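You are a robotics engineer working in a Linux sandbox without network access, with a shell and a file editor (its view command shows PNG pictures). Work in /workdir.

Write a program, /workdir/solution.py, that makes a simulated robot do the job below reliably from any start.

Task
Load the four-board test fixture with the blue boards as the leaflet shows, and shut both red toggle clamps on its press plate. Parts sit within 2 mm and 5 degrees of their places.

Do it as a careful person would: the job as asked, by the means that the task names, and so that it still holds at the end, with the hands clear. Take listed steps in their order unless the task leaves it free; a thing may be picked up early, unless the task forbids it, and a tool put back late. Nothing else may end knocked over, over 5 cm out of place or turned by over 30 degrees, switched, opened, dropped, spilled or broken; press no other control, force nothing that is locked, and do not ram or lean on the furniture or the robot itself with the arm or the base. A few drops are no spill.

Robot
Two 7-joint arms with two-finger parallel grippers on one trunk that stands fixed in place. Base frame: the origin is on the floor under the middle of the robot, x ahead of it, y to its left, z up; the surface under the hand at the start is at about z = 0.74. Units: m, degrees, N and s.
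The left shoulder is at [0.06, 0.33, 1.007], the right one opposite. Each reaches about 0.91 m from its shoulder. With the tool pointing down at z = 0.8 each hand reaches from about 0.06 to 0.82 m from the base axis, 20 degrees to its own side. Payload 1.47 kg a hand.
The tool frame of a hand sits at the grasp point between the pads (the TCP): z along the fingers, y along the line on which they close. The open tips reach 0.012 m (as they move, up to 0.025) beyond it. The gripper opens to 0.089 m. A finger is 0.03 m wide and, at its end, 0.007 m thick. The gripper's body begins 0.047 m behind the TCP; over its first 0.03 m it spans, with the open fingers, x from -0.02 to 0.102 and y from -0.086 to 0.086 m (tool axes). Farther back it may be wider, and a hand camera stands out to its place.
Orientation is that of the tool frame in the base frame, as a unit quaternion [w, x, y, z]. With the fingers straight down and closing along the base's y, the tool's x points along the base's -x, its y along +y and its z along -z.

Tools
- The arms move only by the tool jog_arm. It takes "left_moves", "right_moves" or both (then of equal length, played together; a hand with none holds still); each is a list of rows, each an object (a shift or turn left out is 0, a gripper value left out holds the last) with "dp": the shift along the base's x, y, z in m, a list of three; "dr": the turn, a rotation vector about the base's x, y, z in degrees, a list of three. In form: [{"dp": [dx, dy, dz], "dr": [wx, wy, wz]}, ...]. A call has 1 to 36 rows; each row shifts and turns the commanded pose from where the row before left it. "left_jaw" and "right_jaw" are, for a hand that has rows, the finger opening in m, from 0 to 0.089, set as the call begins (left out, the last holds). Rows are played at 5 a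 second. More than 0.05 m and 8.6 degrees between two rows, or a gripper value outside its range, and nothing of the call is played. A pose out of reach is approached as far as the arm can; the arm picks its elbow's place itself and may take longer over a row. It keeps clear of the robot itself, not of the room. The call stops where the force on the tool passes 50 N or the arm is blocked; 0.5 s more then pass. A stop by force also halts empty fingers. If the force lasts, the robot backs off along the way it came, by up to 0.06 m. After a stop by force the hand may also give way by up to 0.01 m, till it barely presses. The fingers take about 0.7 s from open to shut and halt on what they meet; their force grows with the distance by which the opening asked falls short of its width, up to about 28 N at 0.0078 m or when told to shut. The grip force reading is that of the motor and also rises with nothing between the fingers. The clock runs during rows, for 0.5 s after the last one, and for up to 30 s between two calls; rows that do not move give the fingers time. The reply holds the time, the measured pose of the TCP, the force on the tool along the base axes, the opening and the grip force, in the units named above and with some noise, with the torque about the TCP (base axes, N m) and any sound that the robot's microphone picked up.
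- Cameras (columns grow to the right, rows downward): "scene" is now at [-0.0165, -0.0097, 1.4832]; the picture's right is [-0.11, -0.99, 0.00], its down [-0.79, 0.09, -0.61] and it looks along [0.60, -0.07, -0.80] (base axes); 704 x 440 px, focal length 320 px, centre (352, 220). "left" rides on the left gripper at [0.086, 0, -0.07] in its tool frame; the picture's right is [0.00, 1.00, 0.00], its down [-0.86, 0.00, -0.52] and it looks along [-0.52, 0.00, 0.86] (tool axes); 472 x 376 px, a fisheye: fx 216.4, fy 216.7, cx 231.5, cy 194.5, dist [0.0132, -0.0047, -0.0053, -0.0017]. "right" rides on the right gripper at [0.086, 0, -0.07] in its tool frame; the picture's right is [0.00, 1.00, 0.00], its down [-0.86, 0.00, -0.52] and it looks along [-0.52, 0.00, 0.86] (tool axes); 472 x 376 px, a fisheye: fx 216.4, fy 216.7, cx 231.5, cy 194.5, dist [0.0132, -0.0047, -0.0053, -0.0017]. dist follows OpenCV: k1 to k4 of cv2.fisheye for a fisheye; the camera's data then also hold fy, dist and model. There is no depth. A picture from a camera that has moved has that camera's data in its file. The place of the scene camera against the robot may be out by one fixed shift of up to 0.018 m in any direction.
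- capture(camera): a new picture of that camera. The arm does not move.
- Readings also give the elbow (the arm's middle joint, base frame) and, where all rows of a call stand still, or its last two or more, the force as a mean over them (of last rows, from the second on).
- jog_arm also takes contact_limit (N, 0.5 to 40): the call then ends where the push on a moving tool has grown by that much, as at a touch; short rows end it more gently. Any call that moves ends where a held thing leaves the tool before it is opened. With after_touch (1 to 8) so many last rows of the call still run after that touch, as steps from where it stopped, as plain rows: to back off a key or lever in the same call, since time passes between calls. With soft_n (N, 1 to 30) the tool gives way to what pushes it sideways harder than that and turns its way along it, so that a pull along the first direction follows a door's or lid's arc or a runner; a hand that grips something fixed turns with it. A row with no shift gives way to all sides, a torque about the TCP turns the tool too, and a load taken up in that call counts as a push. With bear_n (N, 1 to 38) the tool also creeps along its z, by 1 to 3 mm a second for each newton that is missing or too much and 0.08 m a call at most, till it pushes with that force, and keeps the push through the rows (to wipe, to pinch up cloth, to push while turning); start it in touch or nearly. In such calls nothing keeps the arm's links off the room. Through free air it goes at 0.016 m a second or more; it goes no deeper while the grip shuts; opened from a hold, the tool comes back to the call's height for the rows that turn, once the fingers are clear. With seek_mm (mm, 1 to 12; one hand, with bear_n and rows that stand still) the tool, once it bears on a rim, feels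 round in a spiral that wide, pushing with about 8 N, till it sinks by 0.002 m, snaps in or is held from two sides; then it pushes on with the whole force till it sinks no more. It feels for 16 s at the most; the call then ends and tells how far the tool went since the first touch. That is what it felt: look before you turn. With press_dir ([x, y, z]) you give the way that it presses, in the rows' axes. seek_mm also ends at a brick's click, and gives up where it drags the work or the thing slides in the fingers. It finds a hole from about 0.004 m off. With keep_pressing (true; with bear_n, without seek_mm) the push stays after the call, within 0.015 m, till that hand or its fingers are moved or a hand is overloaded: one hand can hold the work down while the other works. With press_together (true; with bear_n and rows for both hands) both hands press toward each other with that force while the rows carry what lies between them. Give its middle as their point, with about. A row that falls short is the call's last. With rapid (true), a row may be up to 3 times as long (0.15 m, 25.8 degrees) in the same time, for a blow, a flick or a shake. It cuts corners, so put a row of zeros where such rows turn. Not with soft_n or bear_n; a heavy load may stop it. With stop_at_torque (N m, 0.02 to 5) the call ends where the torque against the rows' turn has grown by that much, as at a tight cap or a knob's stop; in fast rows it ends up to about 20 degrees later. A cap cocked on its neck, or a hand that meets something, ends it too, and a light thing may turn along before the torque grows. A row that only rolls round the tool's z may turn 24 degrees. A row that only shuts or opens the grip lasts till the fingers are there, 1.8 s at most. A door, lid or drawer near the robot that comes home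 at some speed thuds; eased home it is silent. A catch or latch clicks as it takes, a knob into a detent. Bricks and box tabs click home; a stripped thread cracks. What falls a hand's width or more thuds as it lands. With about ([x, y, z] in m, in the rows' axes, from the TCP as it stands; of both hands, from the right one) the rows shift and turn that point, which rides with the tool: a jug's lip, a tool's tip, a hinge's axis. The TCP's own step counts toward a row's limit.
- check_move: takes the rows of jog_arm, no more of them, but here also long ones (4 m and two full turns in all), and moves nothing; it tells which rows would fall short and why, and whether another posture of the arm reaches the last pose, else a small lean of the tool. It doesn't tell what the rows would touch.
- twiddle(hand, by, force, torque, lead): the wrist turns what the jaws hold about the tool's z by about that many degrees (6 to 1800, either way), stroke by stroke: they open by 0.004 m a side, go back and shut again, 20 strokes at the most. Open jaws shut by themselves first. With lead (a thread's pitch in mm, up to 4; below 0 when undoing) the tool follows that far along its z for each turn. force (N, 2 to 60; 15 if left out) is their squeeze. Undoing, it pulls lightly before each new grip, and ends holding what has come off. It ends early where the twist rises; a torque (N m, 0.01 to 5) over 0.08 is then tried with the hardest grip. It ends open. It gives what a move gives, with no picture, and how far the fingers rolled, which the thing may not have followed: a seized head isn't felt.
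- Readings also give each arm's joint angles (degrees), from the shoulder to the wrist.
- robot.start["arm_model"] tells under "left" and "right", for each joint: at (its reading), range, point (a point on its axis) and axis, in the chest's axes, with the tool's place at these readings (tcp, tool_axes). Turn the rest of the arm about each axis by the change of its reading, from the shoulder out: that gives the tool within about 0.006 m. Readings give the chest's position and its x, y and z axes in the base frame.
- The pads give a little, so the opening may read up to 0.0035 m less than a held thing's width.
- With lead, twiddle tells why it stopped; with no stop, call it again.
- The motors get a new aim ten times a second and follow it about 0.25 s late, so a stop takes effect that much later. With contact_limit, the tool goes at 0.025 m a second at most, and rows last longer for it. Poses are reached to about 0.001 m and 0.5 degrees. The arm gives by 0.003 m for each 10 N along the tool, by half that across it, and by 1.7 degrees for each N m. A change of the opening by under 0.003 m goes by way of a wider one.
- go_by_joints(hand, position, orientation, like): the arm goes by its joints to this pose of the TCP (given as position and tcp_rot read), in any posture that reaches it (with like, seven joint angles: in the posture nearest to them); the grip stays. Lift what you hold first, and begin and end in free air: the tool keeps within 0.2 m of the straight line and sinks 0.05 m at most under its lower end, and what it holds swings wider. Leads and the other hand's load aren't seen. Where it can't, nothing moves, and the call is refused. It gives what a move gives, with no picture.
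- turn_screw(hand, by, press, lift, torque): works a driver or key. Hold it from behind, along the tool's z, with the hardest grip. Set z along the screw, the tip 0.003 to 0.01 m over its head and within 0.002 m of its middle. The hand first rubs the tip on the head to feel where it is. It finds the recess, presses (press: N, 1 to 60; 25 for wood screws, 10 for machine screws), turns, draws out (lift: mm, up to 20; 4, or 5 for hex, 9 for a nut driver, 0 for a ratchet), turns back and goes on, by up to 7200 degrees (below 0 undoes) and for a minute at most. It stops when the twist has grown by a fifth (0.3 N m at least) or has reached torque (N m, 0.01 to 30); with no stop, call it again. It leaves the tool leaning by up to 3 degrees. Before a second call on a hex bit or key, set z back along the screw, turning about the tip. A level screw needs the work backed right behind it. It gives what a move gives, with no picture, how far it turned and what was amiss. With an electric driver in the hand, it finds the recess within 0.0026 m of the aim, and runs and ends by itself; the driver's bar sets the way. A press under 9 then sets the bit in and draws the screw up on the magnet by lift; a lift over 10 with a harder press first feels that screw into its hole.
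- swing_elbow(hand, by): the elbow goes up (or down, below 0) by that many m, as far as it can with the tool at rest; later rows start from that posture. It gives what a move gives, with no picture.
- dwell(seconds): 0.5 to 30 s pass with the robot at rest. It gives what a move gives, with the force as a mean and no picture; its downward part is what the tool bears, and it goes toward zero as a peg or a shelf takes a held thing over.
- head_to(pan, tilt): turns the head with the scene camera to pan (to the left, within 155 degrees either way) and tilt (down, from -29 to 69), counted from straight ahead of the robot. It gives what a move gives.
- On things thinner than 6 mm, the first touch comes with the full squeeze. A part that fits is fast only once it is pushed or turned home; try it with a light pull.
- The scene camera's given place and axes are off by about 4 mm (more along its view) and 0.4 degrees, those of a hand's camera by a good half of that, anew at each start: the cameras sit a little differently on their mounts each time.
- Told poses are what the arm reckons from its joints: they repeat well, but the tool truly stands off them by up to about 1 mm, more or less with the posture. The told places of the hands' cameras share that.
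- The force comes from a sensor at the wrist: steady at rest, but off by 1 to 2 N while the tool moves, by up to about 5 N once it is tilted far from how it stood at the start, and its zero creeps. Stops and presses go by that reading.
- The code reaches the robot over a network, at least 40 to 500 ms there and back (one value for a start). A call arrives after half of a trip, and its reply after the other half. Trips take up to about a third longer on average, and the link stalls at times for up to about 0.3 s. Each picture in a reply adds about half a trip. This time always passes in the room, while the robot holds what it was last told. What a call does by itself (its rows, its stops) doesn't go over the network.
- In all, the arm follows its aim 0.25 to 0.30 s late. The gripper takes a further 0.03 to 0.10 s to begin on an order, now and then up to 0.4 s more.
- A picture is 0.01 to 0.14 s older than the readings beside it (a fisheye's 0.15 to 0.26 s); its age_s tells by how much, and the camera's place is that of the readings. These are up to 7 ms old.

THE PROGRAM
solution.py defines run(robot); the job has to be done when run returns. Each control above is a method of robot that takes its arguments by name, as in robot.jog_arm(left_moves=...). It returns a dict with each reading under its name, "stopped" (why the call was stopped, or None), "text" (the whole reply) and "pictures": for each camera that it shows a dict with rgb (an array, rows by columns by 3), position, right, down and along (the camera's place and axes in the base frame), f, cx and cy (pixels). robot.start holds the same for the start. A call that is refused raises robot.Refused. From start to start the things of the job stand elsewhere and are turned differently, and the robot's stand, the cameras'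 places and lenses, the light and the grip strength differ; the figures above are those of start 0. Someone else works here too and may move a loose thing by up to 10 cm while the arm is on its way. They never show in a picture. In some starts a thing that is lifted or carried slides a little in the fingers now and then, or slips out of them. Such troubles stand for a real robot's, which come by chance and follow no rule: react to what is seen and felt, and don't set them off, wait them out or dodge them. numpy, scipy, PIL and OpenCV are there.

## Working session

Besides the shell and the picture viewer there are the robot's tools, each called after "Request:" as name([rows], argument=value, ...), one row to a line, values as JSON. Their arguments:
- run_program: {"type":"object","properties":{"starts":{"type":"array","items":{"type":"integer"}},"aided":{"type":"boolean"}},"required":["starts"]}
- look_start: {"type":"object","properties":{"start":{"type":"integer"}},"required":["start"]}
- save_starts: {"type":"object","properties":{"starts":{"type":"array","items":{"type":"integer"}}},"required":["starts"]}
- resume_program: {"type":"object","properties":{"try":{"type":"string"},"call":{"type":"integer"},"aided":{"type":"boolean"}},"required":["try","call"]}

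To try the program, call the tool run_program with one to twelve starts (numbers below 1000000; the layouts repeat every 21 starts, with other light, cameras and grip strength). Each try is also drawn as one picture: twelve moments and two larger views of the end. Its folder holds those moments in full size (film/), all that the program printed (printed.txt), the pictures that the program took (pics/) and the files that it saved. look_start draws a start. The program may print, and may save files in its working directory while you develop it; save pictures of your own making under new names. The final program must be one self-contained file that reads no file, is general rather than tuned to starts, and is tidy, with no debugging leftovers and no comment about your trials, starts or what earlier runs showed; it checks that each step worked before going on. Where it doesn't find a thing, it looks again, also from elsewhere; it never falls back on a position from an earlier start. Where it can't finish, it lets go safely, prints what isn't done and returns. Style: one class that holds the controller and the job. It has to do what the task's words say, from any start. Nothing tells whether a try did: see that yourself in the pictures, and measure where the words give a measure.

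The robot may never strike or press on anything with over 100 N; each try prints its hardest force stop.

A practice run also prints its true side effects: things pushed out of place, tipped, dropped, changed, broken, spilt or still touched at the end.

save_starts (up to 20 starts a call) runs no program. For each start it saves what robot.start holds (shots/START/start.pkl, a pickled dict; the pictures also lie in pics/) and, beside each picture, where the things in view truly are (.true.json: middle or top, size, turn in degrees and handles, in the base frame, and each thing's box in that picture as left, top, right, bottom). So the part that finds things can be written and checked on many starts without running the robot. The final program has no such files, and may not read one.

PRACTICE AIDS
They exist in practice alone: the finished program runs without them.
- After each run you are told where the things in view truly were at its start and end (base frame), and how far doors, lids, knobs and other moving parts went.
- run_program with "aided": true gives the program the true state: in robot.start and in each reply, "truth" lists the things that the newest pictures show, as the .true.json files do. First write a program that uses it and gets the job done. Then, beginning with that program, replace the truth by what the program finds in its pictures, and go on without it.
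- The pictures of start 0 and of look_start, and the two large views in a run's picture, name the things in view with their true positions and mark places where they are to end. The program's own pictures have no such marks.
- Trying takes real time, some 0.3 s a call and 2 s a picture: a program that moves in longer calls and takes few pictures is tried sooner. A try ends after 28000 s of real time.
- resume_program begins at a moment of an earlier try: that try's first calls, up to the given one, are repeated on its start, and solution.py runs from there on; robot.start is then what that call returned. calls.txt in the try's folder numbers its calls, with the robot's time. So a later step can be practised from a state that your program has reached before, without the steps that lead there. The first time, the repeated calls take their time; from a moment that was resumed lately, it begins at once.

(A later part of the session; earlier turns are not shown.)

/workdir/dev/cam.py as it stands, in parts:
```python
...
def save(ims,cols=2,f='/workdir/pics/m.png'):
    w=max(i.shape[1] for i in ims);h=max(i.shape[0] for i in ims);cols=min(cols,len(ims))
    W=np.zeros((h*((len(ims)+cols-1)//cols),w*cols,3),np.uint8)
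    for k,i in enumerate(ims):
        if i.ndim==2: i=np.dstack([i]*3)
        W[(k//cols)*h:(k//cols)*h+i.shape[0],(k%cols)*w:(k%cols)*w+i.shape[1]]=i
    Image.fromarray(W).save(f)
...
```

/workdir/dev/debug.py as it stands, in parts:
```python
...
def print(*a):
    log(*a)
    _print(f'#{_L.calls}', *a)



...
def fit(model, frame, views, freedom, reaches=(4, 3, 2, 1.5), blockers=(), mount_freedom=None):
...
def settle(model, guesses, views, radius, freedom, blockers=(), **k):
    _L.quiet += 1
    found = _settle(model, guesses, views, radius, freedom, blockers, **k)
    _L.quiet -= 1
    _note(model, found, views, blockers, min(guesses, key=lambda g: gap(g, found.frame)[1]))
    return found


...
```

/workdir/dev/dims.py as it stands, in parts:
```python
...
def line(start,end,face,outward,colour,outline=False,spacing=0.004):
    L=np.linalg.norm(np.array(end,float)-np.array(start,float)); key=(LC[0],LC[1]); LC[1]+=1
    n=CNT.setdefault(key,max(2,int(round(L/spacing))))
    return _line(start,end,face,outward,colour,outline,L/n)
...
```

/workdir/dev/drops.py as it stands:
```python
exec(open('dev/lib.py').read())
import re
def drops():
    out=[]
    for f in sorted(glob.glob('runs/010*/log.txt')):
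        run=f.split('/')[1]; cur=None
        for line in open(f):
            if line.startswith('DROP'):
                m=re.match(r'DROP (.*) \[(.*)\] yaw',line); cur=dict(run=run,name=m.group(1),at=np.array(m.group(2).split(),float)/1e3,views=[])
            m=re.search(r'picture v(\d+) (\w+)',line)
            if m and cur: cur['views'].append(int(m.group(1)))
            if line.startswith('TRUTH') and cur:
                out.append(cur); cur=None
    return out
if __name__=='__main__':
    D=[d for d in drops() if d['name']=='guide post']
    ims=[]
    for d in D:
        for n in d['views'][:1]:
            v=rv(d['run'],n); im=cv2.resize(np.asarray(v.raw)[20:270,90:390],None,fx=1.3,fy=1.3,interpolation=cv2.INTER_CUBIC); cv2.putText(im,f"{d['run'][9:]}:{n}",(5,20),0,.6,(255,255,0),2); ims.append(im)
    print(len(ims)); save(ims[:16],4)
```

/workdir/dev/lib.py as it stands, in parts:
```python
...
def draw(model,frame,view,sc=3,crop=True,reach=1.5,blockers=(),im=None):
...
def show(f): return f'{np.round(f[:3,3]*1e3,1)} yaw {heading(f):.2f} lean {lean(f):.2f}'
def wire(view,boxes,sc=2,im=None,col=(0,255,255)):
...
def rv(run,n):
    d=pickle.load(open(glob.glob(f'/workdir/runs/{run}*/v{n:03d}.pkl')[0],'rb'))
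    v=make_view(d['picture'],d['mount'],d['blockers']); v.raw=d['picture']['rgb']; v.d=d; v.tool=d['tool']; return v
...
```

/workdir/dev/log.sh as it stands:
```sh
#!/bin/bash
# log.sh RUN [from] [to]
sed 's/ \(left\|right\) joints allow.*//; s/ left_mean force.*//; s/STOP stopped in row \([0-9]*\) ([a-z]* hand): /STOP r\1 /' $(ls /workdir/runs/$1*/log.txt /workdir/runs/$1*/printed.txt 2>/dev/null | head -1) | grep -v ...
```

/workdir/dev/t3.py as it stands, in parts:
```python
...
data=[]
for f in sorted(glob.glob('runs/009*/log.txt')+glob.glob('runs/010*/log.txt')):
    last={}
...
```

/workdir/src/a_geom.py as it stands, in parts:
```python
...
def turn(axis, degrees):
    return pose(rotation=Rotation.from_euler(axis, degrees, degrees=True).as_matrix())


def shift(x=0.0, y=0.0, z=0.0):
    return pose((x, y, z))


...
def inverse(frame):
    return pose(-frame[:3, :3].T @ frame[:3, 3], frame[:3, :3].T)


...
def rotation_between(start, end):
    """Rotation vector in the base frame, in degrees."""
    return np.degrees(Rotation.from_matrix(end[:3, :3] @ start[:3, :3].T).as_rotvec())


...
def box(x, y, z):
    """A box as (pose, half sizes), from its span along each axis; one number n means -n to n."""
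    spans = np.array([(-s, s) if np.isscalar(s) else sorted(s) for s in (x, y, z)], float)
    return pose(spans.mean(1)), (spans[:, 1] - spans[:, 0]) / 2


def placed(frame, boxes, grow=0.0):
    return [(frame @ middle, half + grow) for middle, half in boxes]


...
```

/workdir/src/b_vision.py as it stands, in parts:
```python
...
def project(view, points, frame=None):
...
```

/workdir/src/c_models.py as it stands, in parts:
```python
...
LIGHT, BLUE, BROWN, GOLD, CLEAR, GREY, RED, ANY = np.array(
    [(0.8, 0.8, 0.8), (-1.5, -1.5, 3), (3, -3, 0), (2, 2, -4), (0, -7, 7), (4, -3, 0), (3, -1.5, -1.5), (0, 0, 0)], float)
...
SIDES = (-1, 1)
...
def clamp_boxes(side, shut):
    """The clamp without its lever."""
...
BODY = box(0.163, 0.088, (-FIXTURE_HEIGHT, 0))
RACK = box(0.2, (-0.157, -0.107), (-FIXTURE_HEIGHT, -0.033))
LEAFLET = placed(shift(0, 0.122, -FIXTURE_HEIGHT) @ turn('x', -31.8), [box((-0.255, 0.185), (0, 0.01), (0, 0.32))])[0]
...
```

View /workdir/pics/m.png

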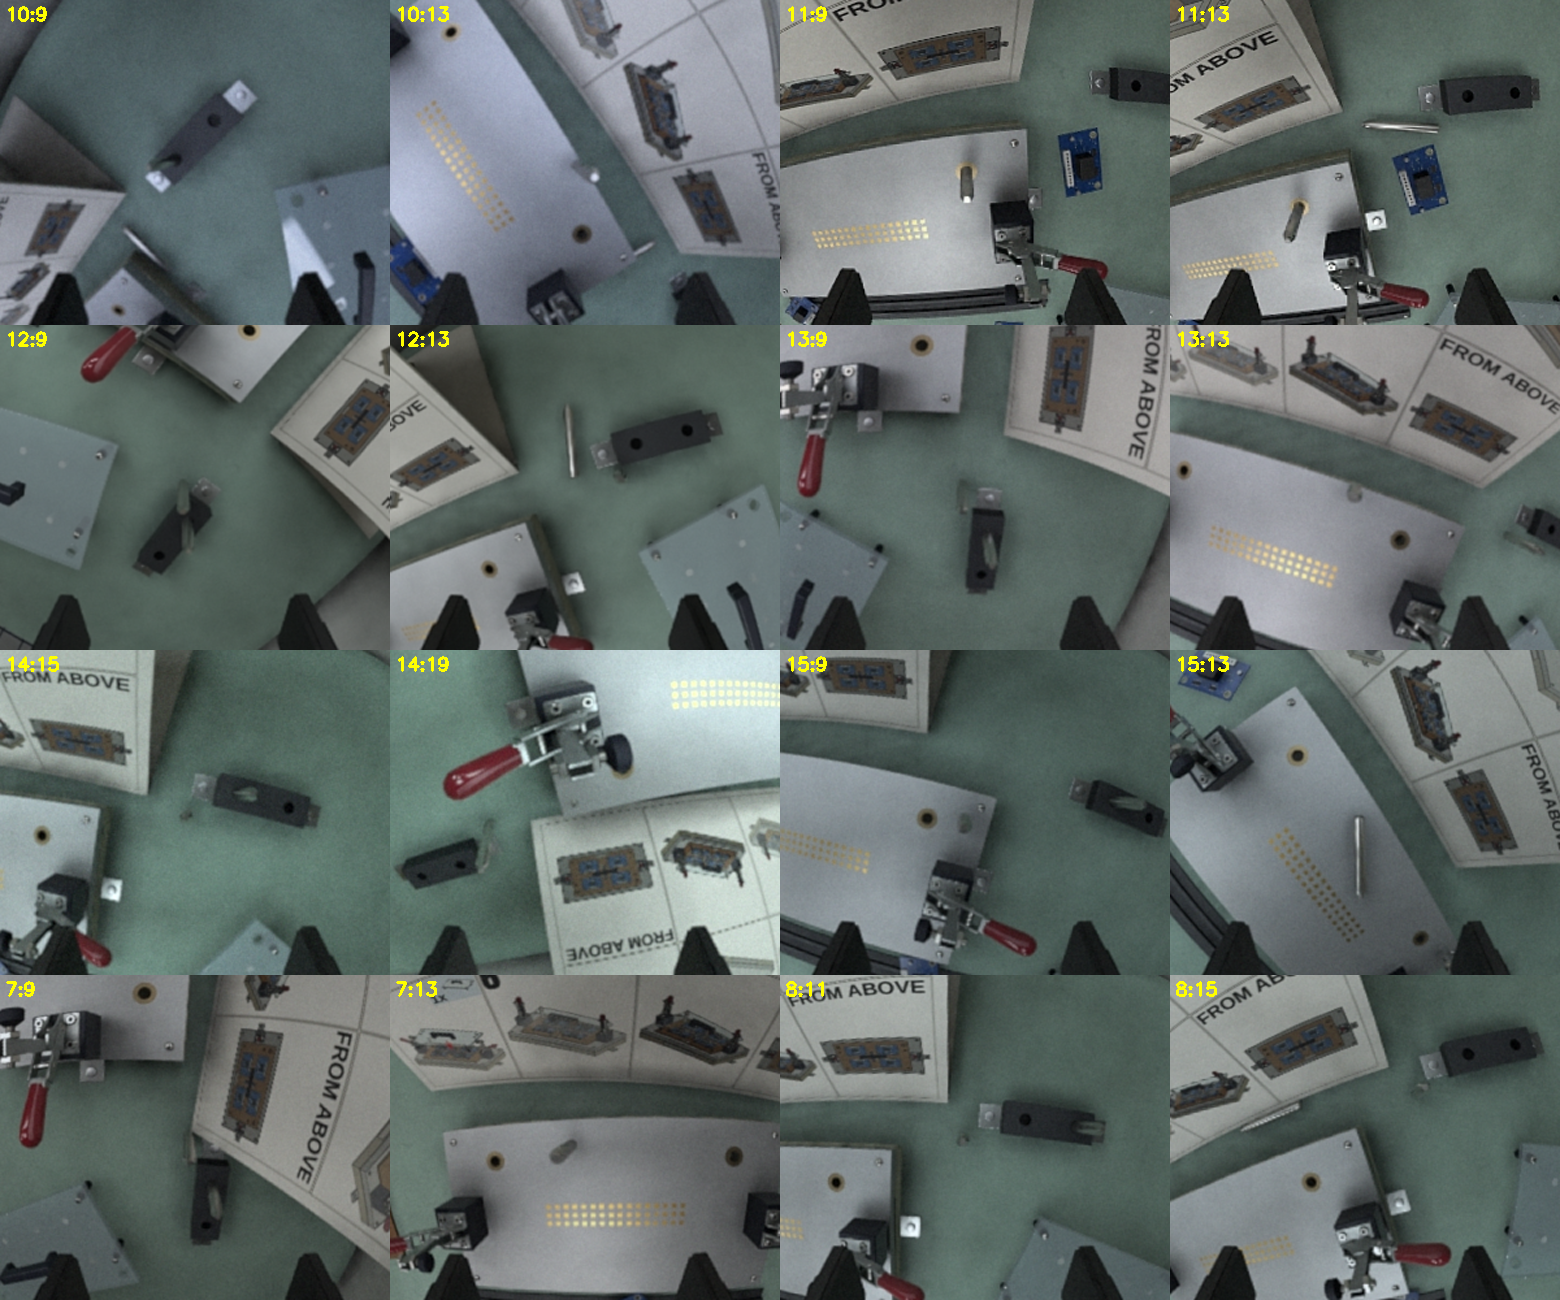

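```bash
cd /workdir && cat > dev/t4.py <<'E'
exec(open('dev/drops.py').read().split("if __name__")[0])
D=[d for d in drops() if d['name']=='guide post']
ims=[]
for d in D:
    v=rv(d['run'],d['views'][1]); T=[t for t in v.d['truth'] or [] if 'guide' in t['name']]
    sv=rv(d['run'],d['views'][2]); T+=[t for t in sv.d['truth'] or [] if 'guide' in t['name']]
    T=[t for t in T if t['tilt']<20 and min(abs(t['centre'][2]-z) for z in (.776,.818))<.002]
    if not T: continue
    t=min(T,key=lambda t:np.linalg.norm(np.array(t['centre'][:2])-d['at'][:2]))
    if np.linalg.norm(np.array(t['centre'][:2])-d['at'][:2])>.02: continue
    for n in d['views']:
        v=rv(d['run'],n); c=project(v,np.array(t['centre'])).astype(int); r=36
        im=cv2.resize(np.asarray(v.raw)[c[1]-r:c[1]+r,c[0]-r:c[0]+r],None,fx=3.5,fy=3.5,interpolation=cv2.INTER_CUBIC); cv2.putText(im,f"{d['run'][9:]}:{n}",(5,20),0,.6,(255,255,0),2); ims.append(im)
print(len(ims)); save(ims,6)
E
python dev/t4.py
```

```text
34
```

View /workdir/pics/m.png

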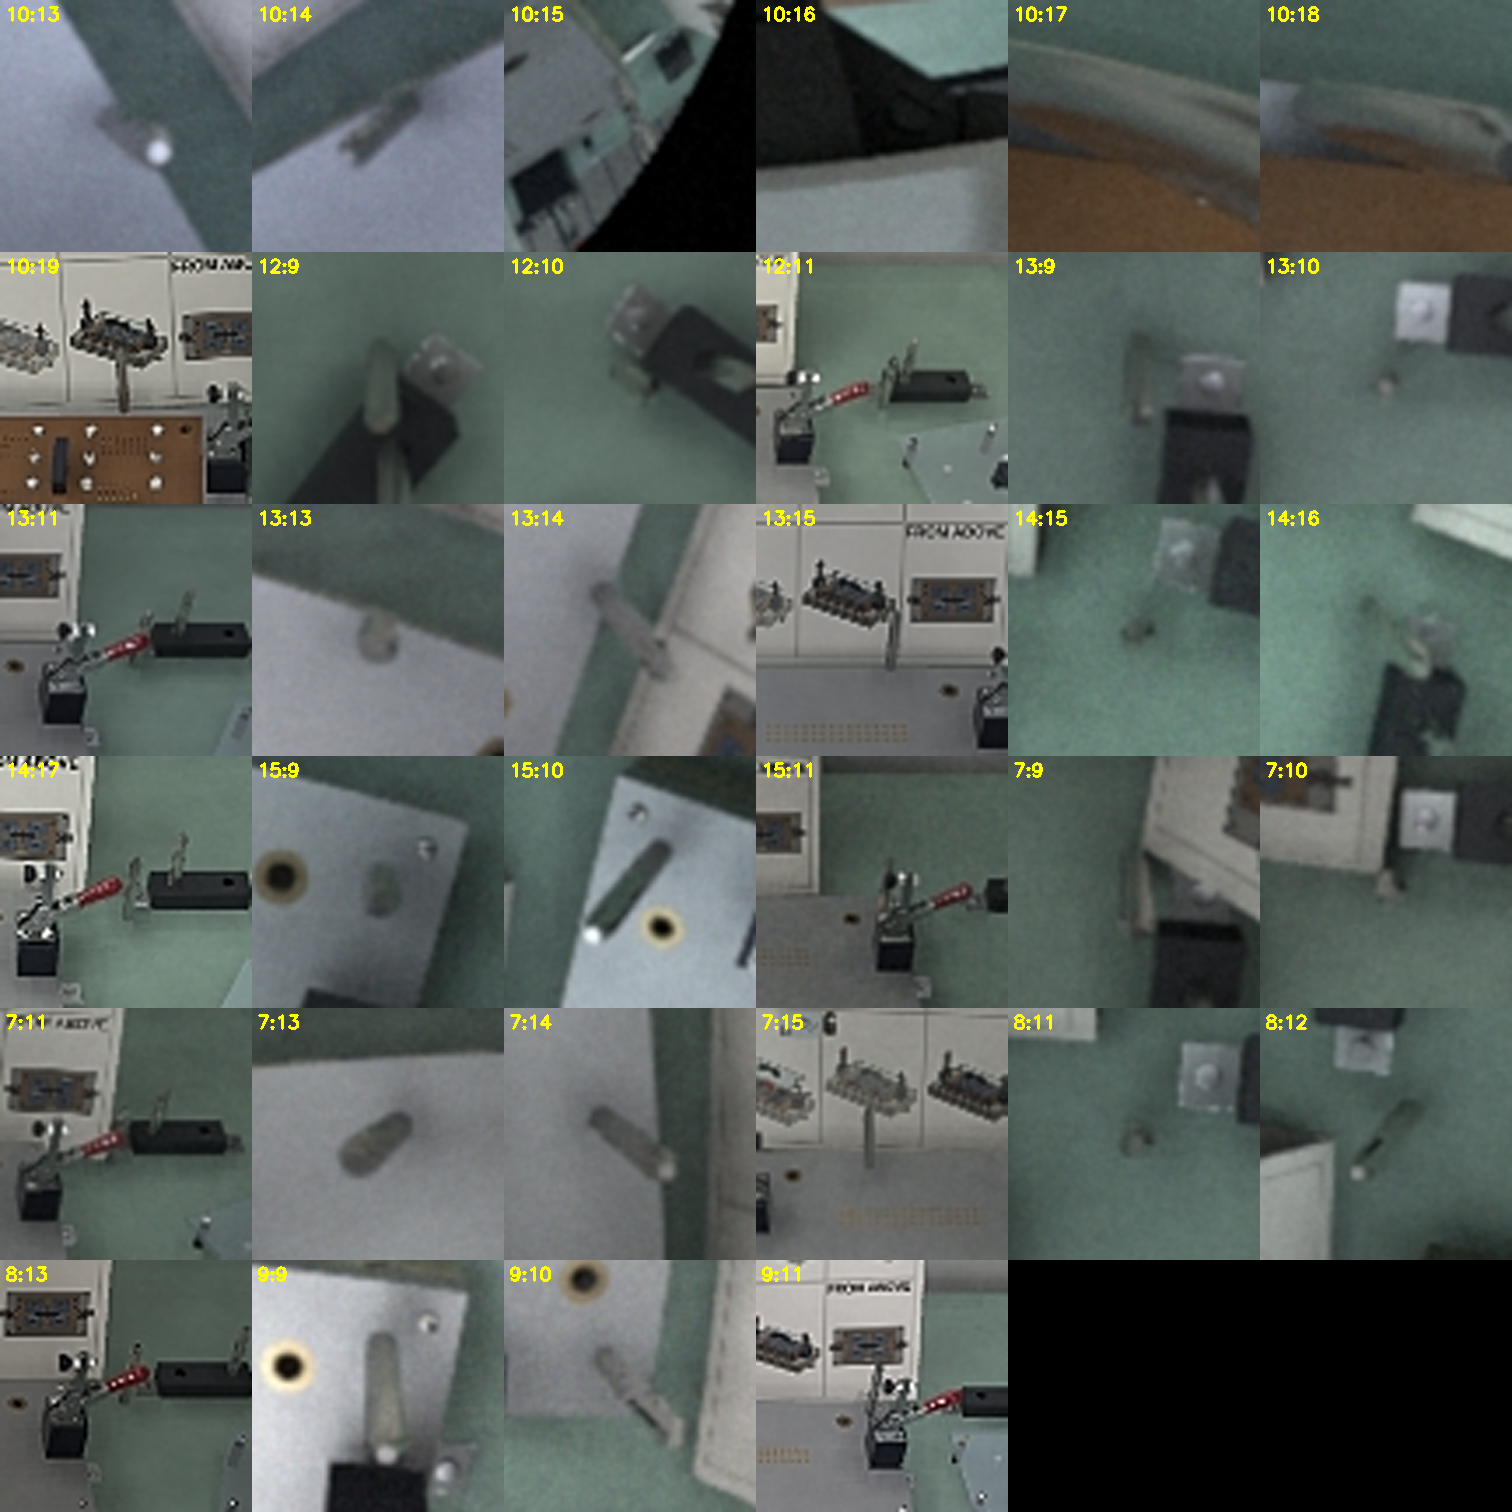

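```bash
cd /workdir && cat > dev/t5.py <<'E'
exec(open('dev/lib.py').read())
ims=[]
for run in sorted(glob.glob('runs/010*'))+sorted(glob.glob('runs/009*')):
    r=run.split('/')[1]; v=rv(r,1); fx=rv(r,5).d['fixture']
    im=wire(v,placed(fx,[LEAFLET,BODY,RACK,box((.239,.361),(.104,.136),(-.042,-.02))]),2)
    c=(project(v,fx[:3,3])*2).astype(int); im=im[max(c[1]-190,0):c[1]+70,c[0]-200:c[0]+200].copy(); cv2.putText(im,r,(5,20),0,.6,(255,255,0),2); ims.append(im)
save(ims,4)
E
python dev/t5.py; cat runs/010_start7/printed.txt | tail -12 | cut -c1-250
```

```text
#95 the board is no longer where it was
#118 cpu 25.62671803
```

View /workdir/pics/m.png

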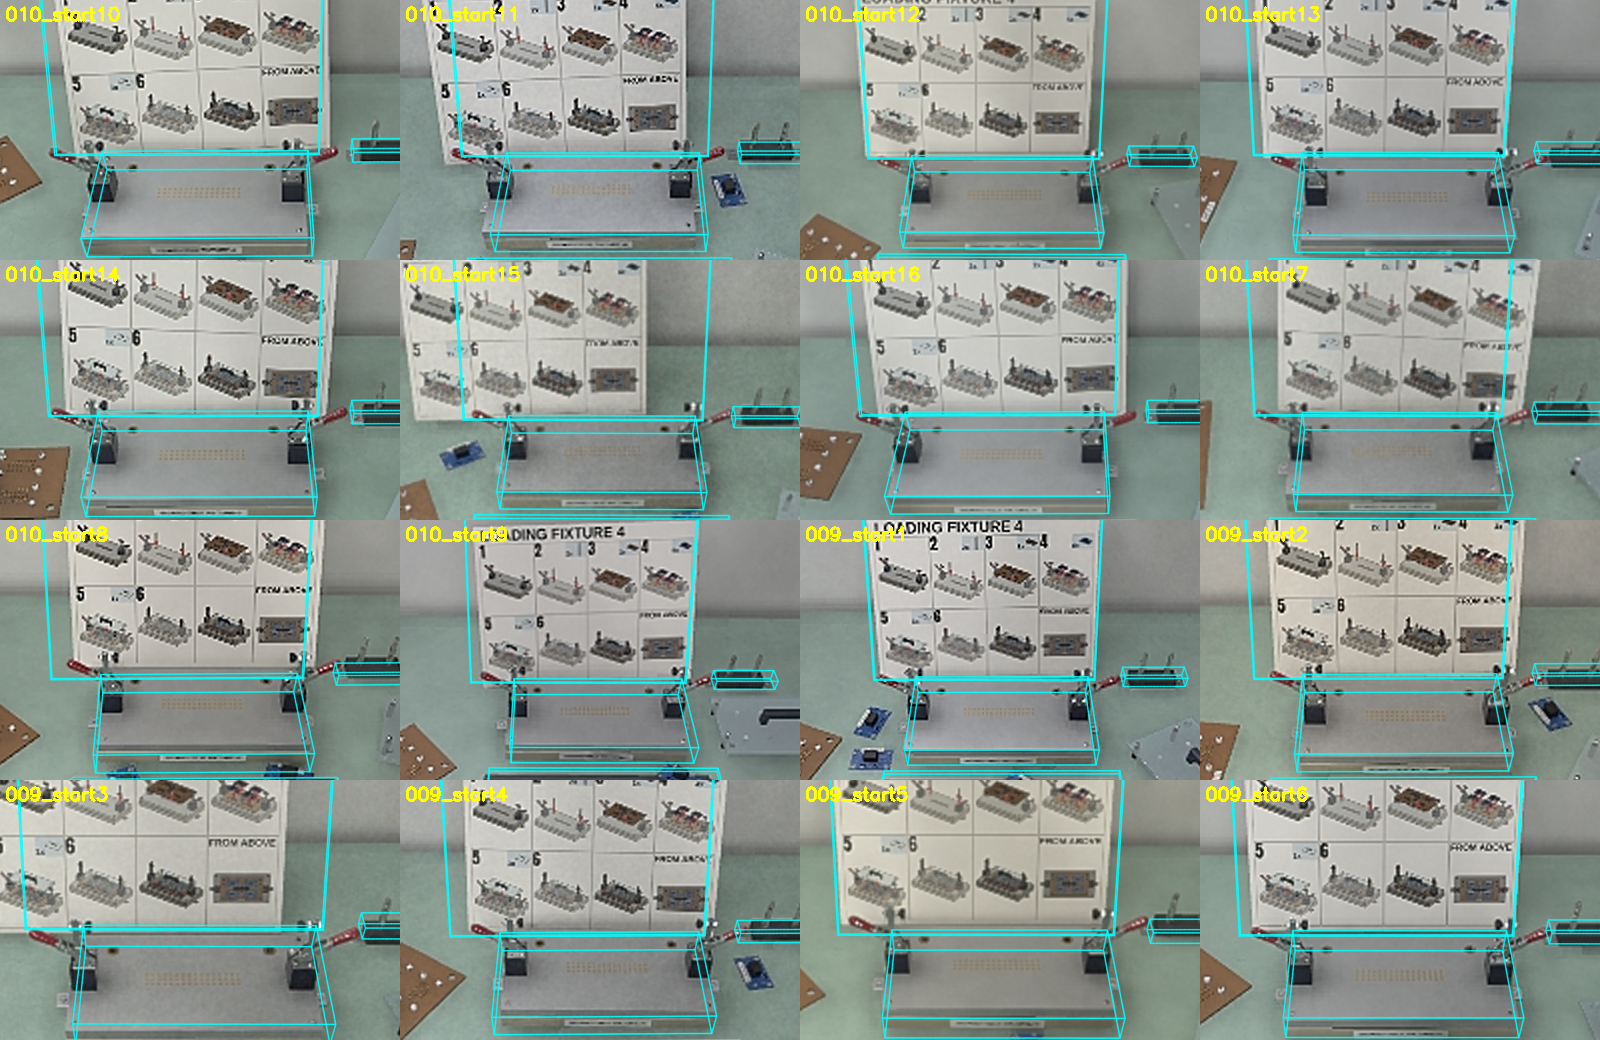

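```bash
cd /workdir && cat > dev/t6.py <<'E'
exec(open('dev/lib.py').read())
def leaflet_model(w=0.22,tilt=-31.8):
    slope=turn('x',tilt); face,rise=-slope[:3,1],slope[:3,2]
    edges=[line((-w,0,0.002),(w,0,0.002),face,-rise,LIGHT,False,0.01)]
    edges+=[line((s*w,0,0.002),(s*w,0,0.002)+0.17*rise,face,(s,0,0),LIGHT,False,0.005) for s in SIDES]
    return SimpleNamespace(name='leaflet',edges=np.vstack(edges),solids=[])
M=leaflet_model()
ims=[]
for run in sorted(glob.glob('runs/010*'))+sorted(glob.glob('runs/009*')):
    r=run.split('/')[1]; V=[rv(r,n) for n in range(1,9)]; fx=V[-1].d['fixture']; mounts={v.d['camera']:v.d['mount'] for v in [rv(r,n) for n in range(1,22) if glob.glob(f'{run}/v{n:03d}.pkl')]}
    hv=[v for v in V[1:7] if v.d['camera']!='scene']
    for v in hv: v.frame=v.told@mounts[v.d['camera']]
    bl=placed(fx,[box(0.163,0.088,(-.042,0))]+clamp_boxes(1,0)+clamp_boxes(-1,0))
    G=[fx@shift(x,0.125,-0.042)@turn('z',a) for x in (-0.11,-0.035,0.04) for a in range(-6,7,2)]
    t=time.time(); f=settle(M,G,hv,0.04,(0.02,0.02,0.0005,0.1,0.1,3),bl)
    f2=fit(M,f.frame,hv,(0.02,0.02,0.005,3,0.1,3),blockers=bl)
    print(r,f'{f.quality:.2f}',f.count,show(inverse(fx)@f.frame),'|',f'{f2.quality:.2f}',show(inverse(fx)@f2.frame),round(time.time()-t,1))
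    if len(ims)<8: ims.append(draw(M,f.frame,hv[0],1,False,blockers=bl)); ims.append(draw(M,f.frame,hv[-1],1,False,blockers=bl))
save(ims,4)
E
python dev/t6.py
```

```text
010_start10 0.60 217 [ -9.9 121.8 -41.8] yaw 4.30 lean 0.00 | 0.66 [-10.9 120.4 -39.1] yaw 4.18 lean 1.38 0.7
010_start11 0.54 169 [-58.  113.6 -42. ] yaw 1.49 lean 0.01 | 0.52 [-56.5 113.6 -43. ] yaw 1.98 lean 0.09 0.6
010_start12 0.81 309 [-46.5 132.8 -41.8] yaw -0.18 lean 0.01 | 0.83 [-44.4 132.  -40.5] yaw -0.20 lean 1.20 0.6
010_start13 0.64 225 [-28.5 127.4 -41.9] yaw -0.03 lean 0.02 | 0.61 [-29.9 126.9 -41.2] yaw -0.06 lean 4.24 0.6
010_start14 0.54 175 [-26.9 123.5 -42. ] yaw -6.60 lean 0.02 | 0.55 [-27.7 122.5 -41.5] yaw -6.66 lean 0.55 0.6
010_start15 0.64 271 [-138.   123.4  -41.9] yaw 1.90 lean 0.01 | 0.60 [-137.2  124.7  -43.6] yaw 1.72 lean 2.46 0.6
010_start16 0.71 241 [-15.5 116.1 -41.8] yaw 2.10 lean 0.02 | 0.74 [-16.9 115.4 -40.4] yaw 2.14 lean 0.74 0.6
010_start7 0.49 166 [ 21.9 114.8 -41.8] yaw -4.85 lean 0.01 | 0.58 [ 22.9 113.3 -39.9] yaw -4.89 lean 4.63 0.6
010_start8 0.60 243 [-15.1 130.1 -41.6] yaw 0.25 lean 0.01 | 0.69 [-16.8 128.5 -38.8] yaw 0.61 lean 0.86 0.6
010_start9 0.48 188 [  4.  122.5 -41.9] yaw 6.63 lean 0.01 | 0.55 [  4.4 122.4 -44.5] yaw 6.72 lean 1.66 0.7
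009_start1 0.78 319 [-15.3 124.3 -41.6] yaw 2.47 lean 0.01 | 0.81 [-12.1 123.4 -39.3] yaw 2.44 lean 2.17 0.7
009_start2 0.68 256 [ -4.2 131.8 -41.7] yaw 1.52 lean 0.01 | 0.67 [ -0.4 130.6 -39.8] yaw 1.50 lean 1.53 0.6
009_start3 0.71 278 [-70.1 128.  -41.6] yaw -0.13 lean 0.00 | 0.77 [-65.  126.6 -38.9] yaw -0.15 lean 2.49 0.6
009_start4 0.48 176 [-14.9 120.3 -42. ] yaw 1.01 lean 0.01 | 0.50 [-22.  120.2 -46.3] yaw -0.23 lean 1.37 0.7
009_start5 0.50 205 [-40.3 130.6 -42. ] yaw -0.10 lean 0.01 | 0.61 [-41.9 130.3 -40.9] yaw -0.17 lean 1.96 0.6
009_start6 0.46 181 [-14.6 139.4 -41.9] yaw 0.18 lean 0.01 | 0.47 [-18.5 142.1 -44.7] yaw -0.01 lean 0.47 0.6
```

View /workdir/pics/m.png

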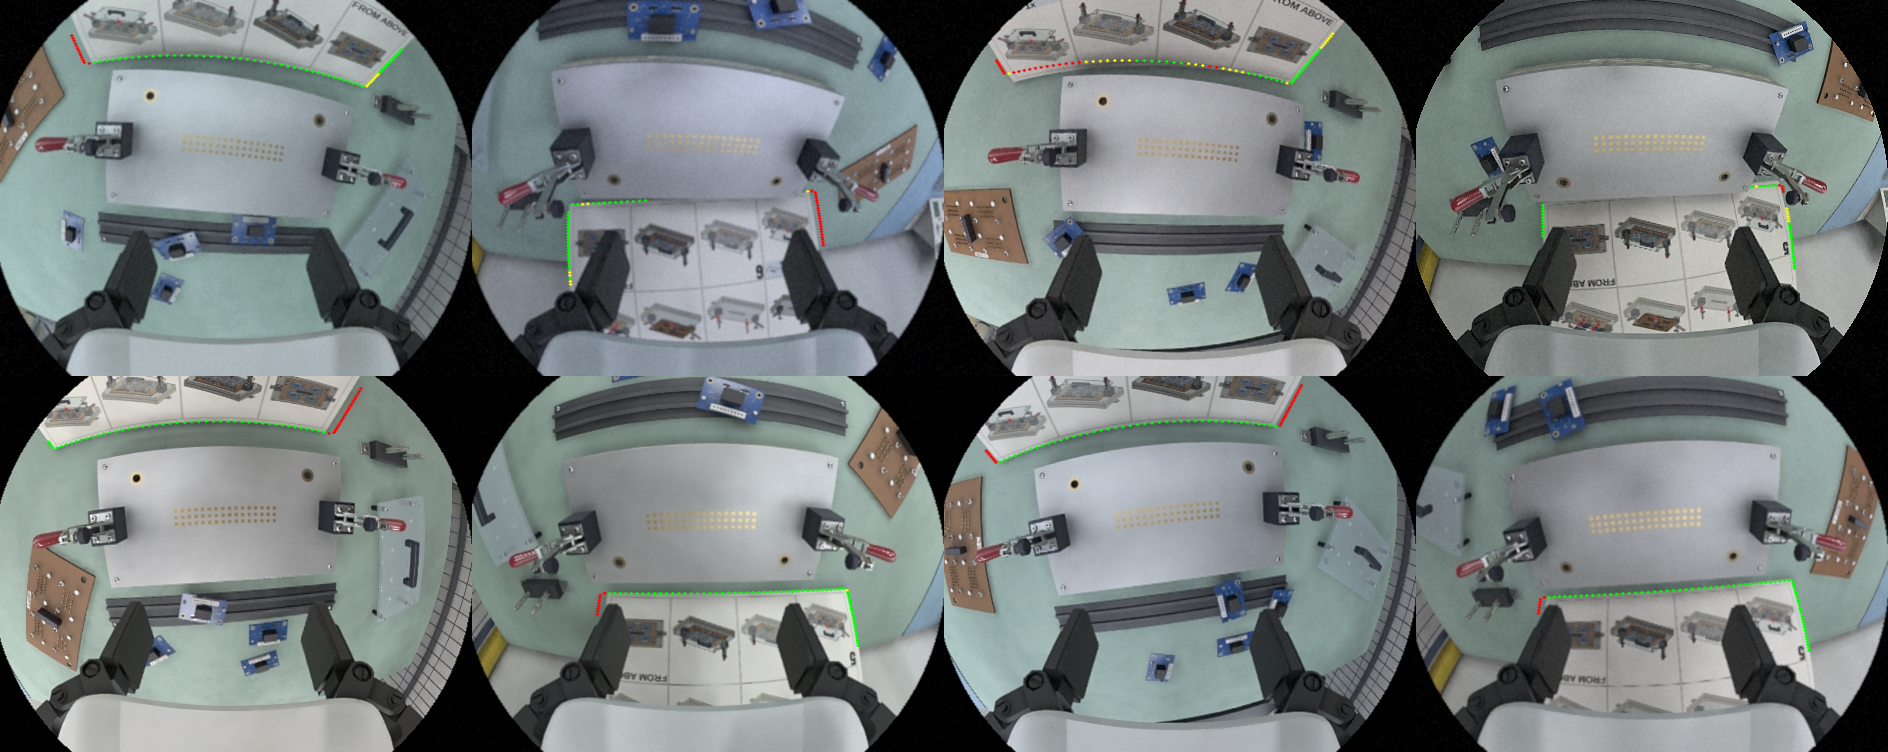

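```bash
cd /workdir && cat > dev/t6.py <<'E'
exec(open('dev/lib.py').read())
def leaflet_model(w=0.21,tilt=-31.8):
    slope=turn('x',tilt); face,rise=-slope[:3,1],slope[:3,2]
    edges=[line((-w,0,0.002),(w,0,0.002),face,-rise,LIGHT,False,0.01)]
    edges+=[line((s*w,0,0.002),(s*w,0,0.002)+0.17*rise,face,(s,0,0),LIGHT,False,0.005) for s in SIDES]
    return SimpleNamespace(name='leaflet',edges=np.vstack(edges),solids=[])
M=leaflet_model()
ims=[]
for run in sorted(glob.glob('runs/010*'))+sorted(glob.glob('runs/009*')):
    r=run.split('/')[1]; V=[rv(r,n) for n in range(1,9)]; fx=V[-1].d['fixture']; mounts={v.d['camera']:v.d['mount'] for v in [rv(r,n) for n in range(1,22) if glob.glob(f'{run}/v{n:03d}.pkl')]}
    hv=[v for v in V[1:7] if v.d['camera']!='scene']
    for v in hv: v.frame=v.told@mounts[v.d['camera']]
    bl=placed(fx,[box(0.163,0.088,(-.042,0))]+clamp_boxes(1,0)+clamp_boxes(-1,0))
    G=[fx@shift(x,0.125,-0.042)@turn('z',a) for x in (-0.14,-0.07,0,0.07) for a in range(-10,11,2)]
    t=time.time(); f=settle(M,G,hv,0.04,(0.02,0.02,0.0005,0.1,0.1,3),bl)
    f2=fit(M,f.frame,hv,(0.02,0.02,0.005,3,0.1,3),blockers=bl)
    fs=settle(M,G,V[:1],0.04,(0.02,0.02,0.0005,0.1,0.1,3),bl)
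    print(r,f'{f.quality:.2f}',f.count,show(inverse(fx)@f.frame),'|',f'{f2.quality:.2f}',(inverse(f.frame)@f2.frame)[:3,3].round(3),rotation_between(np.eye(4),inverse(f.frame)@f2.frame).round(1),'| scene',f'{fs.quality:.2f}',show(inverse(V[1].d['fixture'])@fs.frame))
E
python dev/t6.py
```

```text
010_start10 0.63 220 [  0.4 122.6 -41.8] yaw 4.30 lean 0.00 | 0.74 [-0.005 -0.001  0.002] [ 1.5  0.  -0.1] | scene 0.96 [ -1.5 118.9 -41.7] yaw 4.89 lean 0.16
010_start11 0.54 183 [-49.9 116.6 -41.9] yaw 6.60 lean 0.01 | 0.57 [ 0.    -0.002  0.001] [ 0.5  0.  -0.5] | scene 0.86 [-48.   90.4 -43.7] yaw 3.18 lean 0.26
010_start12 0.78 299 [-55.8 132.7 -41.8] yaw -0.18 lean 0.01 | 0.95 [ 0.003 -0.001  0.002] [ 2.5  0.  -0. ] | scene 1.00 [-53.9 127.9 -42.1] yaw -1.88 lean 0.02
010_start13 0.62 220 [-31.5 127.  -41.6] yaw 0.08 lean 0.01 | 0.73 [ 0.002 -0.002  0.003] [0.6 0.  0.2] | scene 0.97 [-33.2 122.4 -42.6] yaw -0.91 lean 0.19
010_start14 0.67 196 [-15.4 115.8 -41.9] yaw -4.23 lean 0.01 | 0.96 [-0.002 -0.001  0.003] [1.7 0.  0.1] | scene 0.90 [-15.6 111.5 -43.1] yaw -2.87 lean 0.19
010_start15 0.72 304 [-128.1  122.9  -41.7] yaw 2.12 lean 0.01 | 0.87 [-0.001 -0.001  0.002] [ 1.5  0.  -0. ] | scene 0.75 [-125.9  122.8  -43.1] yaw 4.23 lean 0.20
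010_start16 0.74 239 [ -5.5 116.5 -41.8] yaw 2.12 lean 0.02 | 0.89 [-0.003 -0.001  0.002] [1.5 0.  0.1] | scene 0.97 [ -6.9 113.5 -42.4] yaw 2.93 lean 0.21
010_start7 0.50 162 [ 17.4 114.  -41.6] yaw -5.31 lean 0.01 | 0.82 [-0.001 -0.001  0.003] [ 2.5 -0.   0.2] | scene 0.90 [ 15.9  96.2 -43.4] yaw -3.81 lean 0.23
010_start8 0.69 272 [-11.5 130.1 -41.6] yaw 0.32 lean 0.01 | 0.88 [ 0.004 -0.001  0.003] [1.4 0.  0.3] | scene 0.65 [-11.  136.5 -43.8] yaw 0.09 lean 0.30
010_start9 0.50 187 [ -6.9 115.  -41.9] yaw 4.46 lean 0.00 | 0.75 [ 0.003 -0.001  0.003] [ 2. -0. -0.] | scene 0.88 [ -8.9 109.5 -43. ] yaw 1.20 lean 0.14
009_start1 0.81 315 [-25.4 123.9 -41.6] yaw 2.45 lean 0.01 | 1.00 [ 0.004 -0.001  0.003] [ 2.3 -0.  -0. ] | scene 0.88 [-22.3 115.  -42.8] yaw 2.10 lean 0.09
009_start2 0.63 233 [-10.  130.4 -41.3] yaw 2.02 lean 0.01 | 0.82 [-0.     0.     0.001] [ 1.8  0.  -0.5] | scene 0.86 [-11.4 123.  -42.2] yaw 0.65 lean 0.07
009_start3 0.70 292 [-73.4 127.9 -41.5] yaw -0.19 lean 0.02 | 0.99 [-0.002 -0.002  0.003] [1.5 0.  0.1] | scene 0.99 [-77.5 124.1 -42. ] yaw -1.19 lean 0.11
009_start4 0.72 219 [-27.8 114.9 -41.8] yaw -1.08 lean 0.01 | 0.99 [ 0.005 -0.001  0.003] [1.4 0.  0.2] | scene 0.94 [-25.4 109.2 -42.3] yaw -2.76 lean 0.11
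009_start5 0.56 233 [-39.  130.6 -42. ] yaw -0.07 lean 0.02 | 0.55 [-0.     0.    -0.001] [ 0.7 -0.   0. ] | scene 0.67 [-36.6 135.5 -43.3] yaw 0.21 lean 0.14
009_start6 0.52 204 [-23.8 138.7 -41.7] yaw 0.19 lean 0.01 | 0.52 [ 0.001  0.001 -0.   ] [1.1 0.  0.1] | scene 0.72 [-20.3 140.1 -42.9] yaw 0.06 lean 0.13
```

```bash
cd /workdir && grep -h "fit guide" runs/009*/printed.txt | sed 's/ yaw.*moved/ moved/; s/ *fit guide post//' | head -44 | paste - - | cut -c1-200; W=140 dev/log.sh 009_start3 18 34; grep -A14 "== shut" runs/009_start5/printed.txt | grep -v "off\|picture" | sed 's/ j\[[-0-9 ]*\]//' | cut -c1-150 | head -14
```

```text
 v[9] q0.76 n45 [ 691.1 -106.3  794.1] moved [ 0.  -0.1  0.6] [-0.  0.  0.]	 v[10] q0.32 n19 [ 690.  -106.7  764.7] moved [ 0.  -0.   0.2] [0. 0. 0.]
 v[11] q0.63 n39 [ 689.9 -106.6  764.4] moved [ 0.1 -0.   0. ] [-0.2  0.1 -0. ]	 v[13] q0.87 n55 [689.8 104.9 792.9] moved [-0.1  0.2 -0.9] [-0. -0. -0.]
 v[14] q0.89 n59 [690.9 106.1 780.7] moved [-0.1  0.2 -1.1] [-0.1 -0.  -0. ]	 v[15] q0.82 n53 [689.5 105.7 785.1] moved [-0.1  0.2 -0.9] [-0. -0. -0.]
 v[16] q0.58 n32 [690.2 107.4 766.6] moved [-0.2  0.2  1.6] [-0.1 -0.1 -0. ]	 v[17] q0.98 n61 [690.4 106.5 763.8] moved [-0.1  0.1 -0.7] [ 0.1 -0.1 -0. ]
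 v[11] q0.86 n42 [ 739.  -155.9  793.9] moved [ 0.1 -0.  -0.5] [-0.  -0.1 -0. ]	 v[12] q0.60 n30 [ 739.6 -156.   763.7] moved [-0.  -0.  -0.7] [ 0.  -0.1  0. ]
 v[13] q0.89 n55 [ 739.9 -155.5  764.8] moved [ 0.1 -0.1 -0.2] [0.1 0.1 0. ]	 v[15] q0.67 n29 [740.1  55.3 793.9] moved [-0.1  0.1 -0.4] [-0.1 -0.   0. ]
 v[16] q0.67 n28 [739.9  56.  778.5] moved [-0.  -0.1 -1. ] [-0. -0. -0.]	 v[17] q0.65 n28 [741.5  55.  785.8] moved [-0.   0.1  0. ] [-0.1 -0.1  0. ]
 v[18] q0.19 n8 [740.   55.8 763.9] moved [-0.  -0.  -0.6] [-0. -0. -0.]	 v[19] q0.63 n39 [739.4  56.4 764.6] moved [-0.2 -0.3 -0.4] [-0.2 -0.1 -0. ]
 v[9] q0.54 n34 [ 689.6 -156.3  794.4] moved [-0.   0.1  0.5] [-0.  0.  0.]	 v[10] q0.30 n19 [ 690.1 -156.4  765.6] moved [-0.   0.   0.8] [ 0. -0. -0.]
 v[11] q0.53 n33 [ 690.  -156.8  762.9] moved [-0.1 -0.2 -1.7] [ 0.1 -0.2 -0. ]	 v[13] q0.41 n18 [689.6  54.5 794.2] moved [-0.   0.1  0.1] [-0.1 -0.   0. ]
 v[14] q0.57 n26 [690.6  56.1 764.4] moved [-0.1  0.2  0.6] [-0.1 -0.   0. ]	 v[15] q0.87 n54 [689.8  55.7 764.9] moved [ 0.  -0.3 -0. ] [ 0.2  0.  -0. ]
 v[9] q0.59 n37 [ 689.8 -155.3  794.9] moved [-0.   0.   0.7] [0. 0. 0.]	 v[10] q0.33 n21 [ 690.4 -155.7  764.2] moved [-0.   0.   0.1] [-0. -0. -0.]
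 v[11] q0.60 n37 [ 690.1 -155.6  763.7] moved [-0.1 -0.2 -0.9] [ 0.4 -0.2 -0. ]	 v[13] q0.84 n36 [690.   56.9 792.1] moved [-0.1  0.1 -2.3] [-0.1 -0.1  0. ]
 v[14] q0.60 n24 [690.1  56.6 779.5] moved [-0.   0.1 -1.1] [-0. -0.  0.]	 v[15] q0.56 n23 [689.9  56.4 784.2] moved [-0.  -0.  -2.3] [-0. -0. -0.]
 v[16] q0.49 n21 [690.1  56.7 762.1] moved [-0.   0.  -2.4] [-0.1 -0.1 -0. ]	 v[17] q0.87 n54 [690.2  56.5 763.4] moved [-0.1  0.  -1.2] [-0.1  0.2 -0. ]
 v[11] q0.74 n34 [ 737.8 -155.9  794.8] moved [-0.1  0.1  1.1] [0.1 0.  0. ]	 v[12] q0.42 n20 [ 738.6 -155.8  764.3] moved [-0.1  0.  -0.7] [ 0.  -0.1  0. ]
 v[13] q0.85 n53 [ 738.7 -156.   764.4] moved [-0.1  0.3 -0.6] [-0.3  0.2 -0. ]	 v[15] q0.85 n34 [738.2  54.5 793.7] moved [-0.   0.   0.1] [-0. -0. -0.]
 v[16] q0.29 n11 [738.5  55.4 764.5] moved [0.  0.  0.5] [-0.  0. -0.]	 v[17] q0.67 n31 [738.5  55.6 764.7] moved [-0.2  0.2 -0.3] [-0.1 -0.2  0. ]
 v[9] q0.72 n29 [ 740.8 -155.9  793.9] moved [-0.1  0.   0.4] [-0.  -0.1  0. ]	 v[10] q0.33 n14 [ 740.1 -156.6  763.6] moved [-0.  -0.  -0.6] [ 0. -0. -0.]
 v[11] q0.87 n54 [ 740.3 -156.6  763.9] moved [ 0.   0.1 -0.3] [-0. -0.  0.]	 v[13] q0.74 n26 [740.1  53.5 796. ] moved [0.1 0.1 2. ] [-0. -0.  0.]
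 v[14] q0.25 n9 [740.6  56.1 765.9] moved [0.  0.1 1.8] [-0.1  0.  -0. ]	 v[15] q0.83 n48 [740.3  55.7 764.4] moved [ 0.  -0.2  0. ] [ 0.2  0.  -0. ]
 #18 picture v7 right
 fit fixture v[5, 6, 7] q0.97 n1189 [637.9 -50.5 782. ] yaw -90.11 lean 0.00 moved [ 1.2 -2. 0. ] [ 0. -0. -0.1]
 mount [ 1.09 0.92 -0.01] [-0.21 -0.02 0.15]
== search post holder (call 18)
== search press plate (call 18)
== search board (call 18)
== install guide post (call 18)
== search post holder (call 18)
== pick guide post (call 18)
 #19 t54.0 jog r r15 {'right_jaw': 0.026} -> [ 757.5 -374.4 859.9] w25.5 F[-0.2, 0.1, 0.0]
 #20 picture v8 right
 fit post holder v[8] q0.77 n44 [ 758.9 -350.4 739.7] yaw 90.19 lean 0.04 moved [ 2. -1.5 -0.1] [-0. 0. -0.2]
 #21 t57.7 jog r r12 {'contact_limit': 6} -> [ 758.8 -372.5 815.1] w25.5 F[-0.2, -0.1, 0.2]
 #22 t59.2 jog r r2 {'right_jaw': 0} -> [ 758.7 -372.5 815.1] w10.0 F[-0.4, -0.1, 0.3]
 #23 t61.2 jog r r6 {} -> [ 759.1 -372.3 859. ] w10.0 F[-0.1, 0.1, -0.5]
== place guide post (call 23)
 #24 t65.1 jog r r15 {} -> [ 690.7 -153.6 865.2] w10.0 F[0.0, 0.0, -0.4]
 #25 picture v9 right
 fit guide post v[9] q0.54 n34 [ 689.6 -156.3 794.4] yaw 60.01 lean 0.20 moved [-0. 0.1 0.5] [-0. 0. 0.]
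 fit fixture v[9] q0.96 n242 [638.4 -50.7 782. ] yaw -90.15 lean 0.02 moved [0.1 0.5 0. ] [-0. -0. -0.]
 #26 t67.0 jog r r3 {'contact_limit': 8} -> [ 691.1 -153.9 857.3] w10.0 F[-0.1, 0.2, -0.5]
 #27 t69.7 jog r r9 {'contact_limit': 6} -> [ 691.2 -153.6 836.2] w10.0 F[0.0, 0.3, -0.4]
 #28 picture v10 right
 fit guide post v[10] q0.30 n19 [ 690.1 -156.4 765.6] yaw 60.01 lean 0.23 moved [-0. 0. 0.8] [ 0. -0. -0.]
== release (call 28)
 #29 t71.7 jog r r2 {'right_jaw': 0.026} -> [ 691.2 -153.6 836.6] w26.0 F[-0.1, 0.1, -0.2]
 #30 t73.5 jog r r5 {} -> [ 691.4 -153.8 881.2] w26.0 F[0.1, 0.1, -0.1]
 #31 picture v11 right
 fit fixture v[11] q0.96 n240 [638.5 -50.7 782. ] yaw -90.19 lean 0.04 moved [0.2 0.6 0. ] [-0. -0. -0.1]
 fit guide post v[11] q0.53 n33 [ 690. -156.8 762.9] yaw -90.19 lean 0.22 moved [-0.1 -0.2 -1.7] [ 0.1 -0.2 -0. ]
== install guide post (call 31)
== search post holder (call 31)
== pick guide post (call 31)
 #32 t80.4 jog r r25 {'right_jaw': 0.026} -> [ 757.8 -323.2 859.8] w26.0 F[-0.1, 0.3, 0.0]
 #33 picture v12 right
 fit post holder v[12] q0.83 n48 [ 758.1 -350.4 739.8] yaw 89.87 lean 0.04 moved [0.1 0.8 0. ] [ 0. -0. -0.3]
 #34 t84.2 jog r r12 {'contact_limit': 6} -> [ 757.8 -323. 813.9] w25.5 F[0.0, 0.1, 0.1]
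== shut -1 (call 134)
  #135 t294.4 jog r r16 {'right_jaw': 0.089} -> [ 339.9 -349.2 1059.7] w88.9 F[0.1, -0.3, 0.3]
  #136 t299.3 jog l r21 {'left_jaw': 0.032} -> [685.7 191.9 894.3] w31.7 F[0.3, -0.1, -0.3]
lever 55.73421079305939
  #138 t302.5 jog l r11 {'contact_limit': 6} -> [685.6 153.1 870.4] w31.7 F[-0.1, -0.5, -0.5]
  #139 t304.0 jog l r2 {'left_jaw': 0} -> [687.8 153.  871.1] w14.3 F[6.2, -1.7, -0.7]
  #140 t305.4 jog l r4 {} -> [687.6 144.9 881.8] w14.3 F[9.8, -3.0, -4.1]
  #141 t306.9 jog l r4 {} -> [687.7 134.7 891.2] w14.3 F[9.1, -2.4, -4.6]
--
== shut 1 (call 149)
  #150 t320.9 jog l r15 {'left_jaw': 0.089} -> [ 336.8  347.1 1060.1] w88.9 F[0.0, -0.6, -0.3]
  #151 t322.2 go_ l r0 {'hand': 'left'} -> [ 340.4  350.2 1060.3] w88.9 F[-0.2, -0.5, -0.1]
  #152 t326.9 jog r r20 {'right_jaw': 0.032} -> [ 687.1 -288.5  902.5] w31.7 F[-0.1, -0.6, 0.4]
lever 60.02138861251174
```

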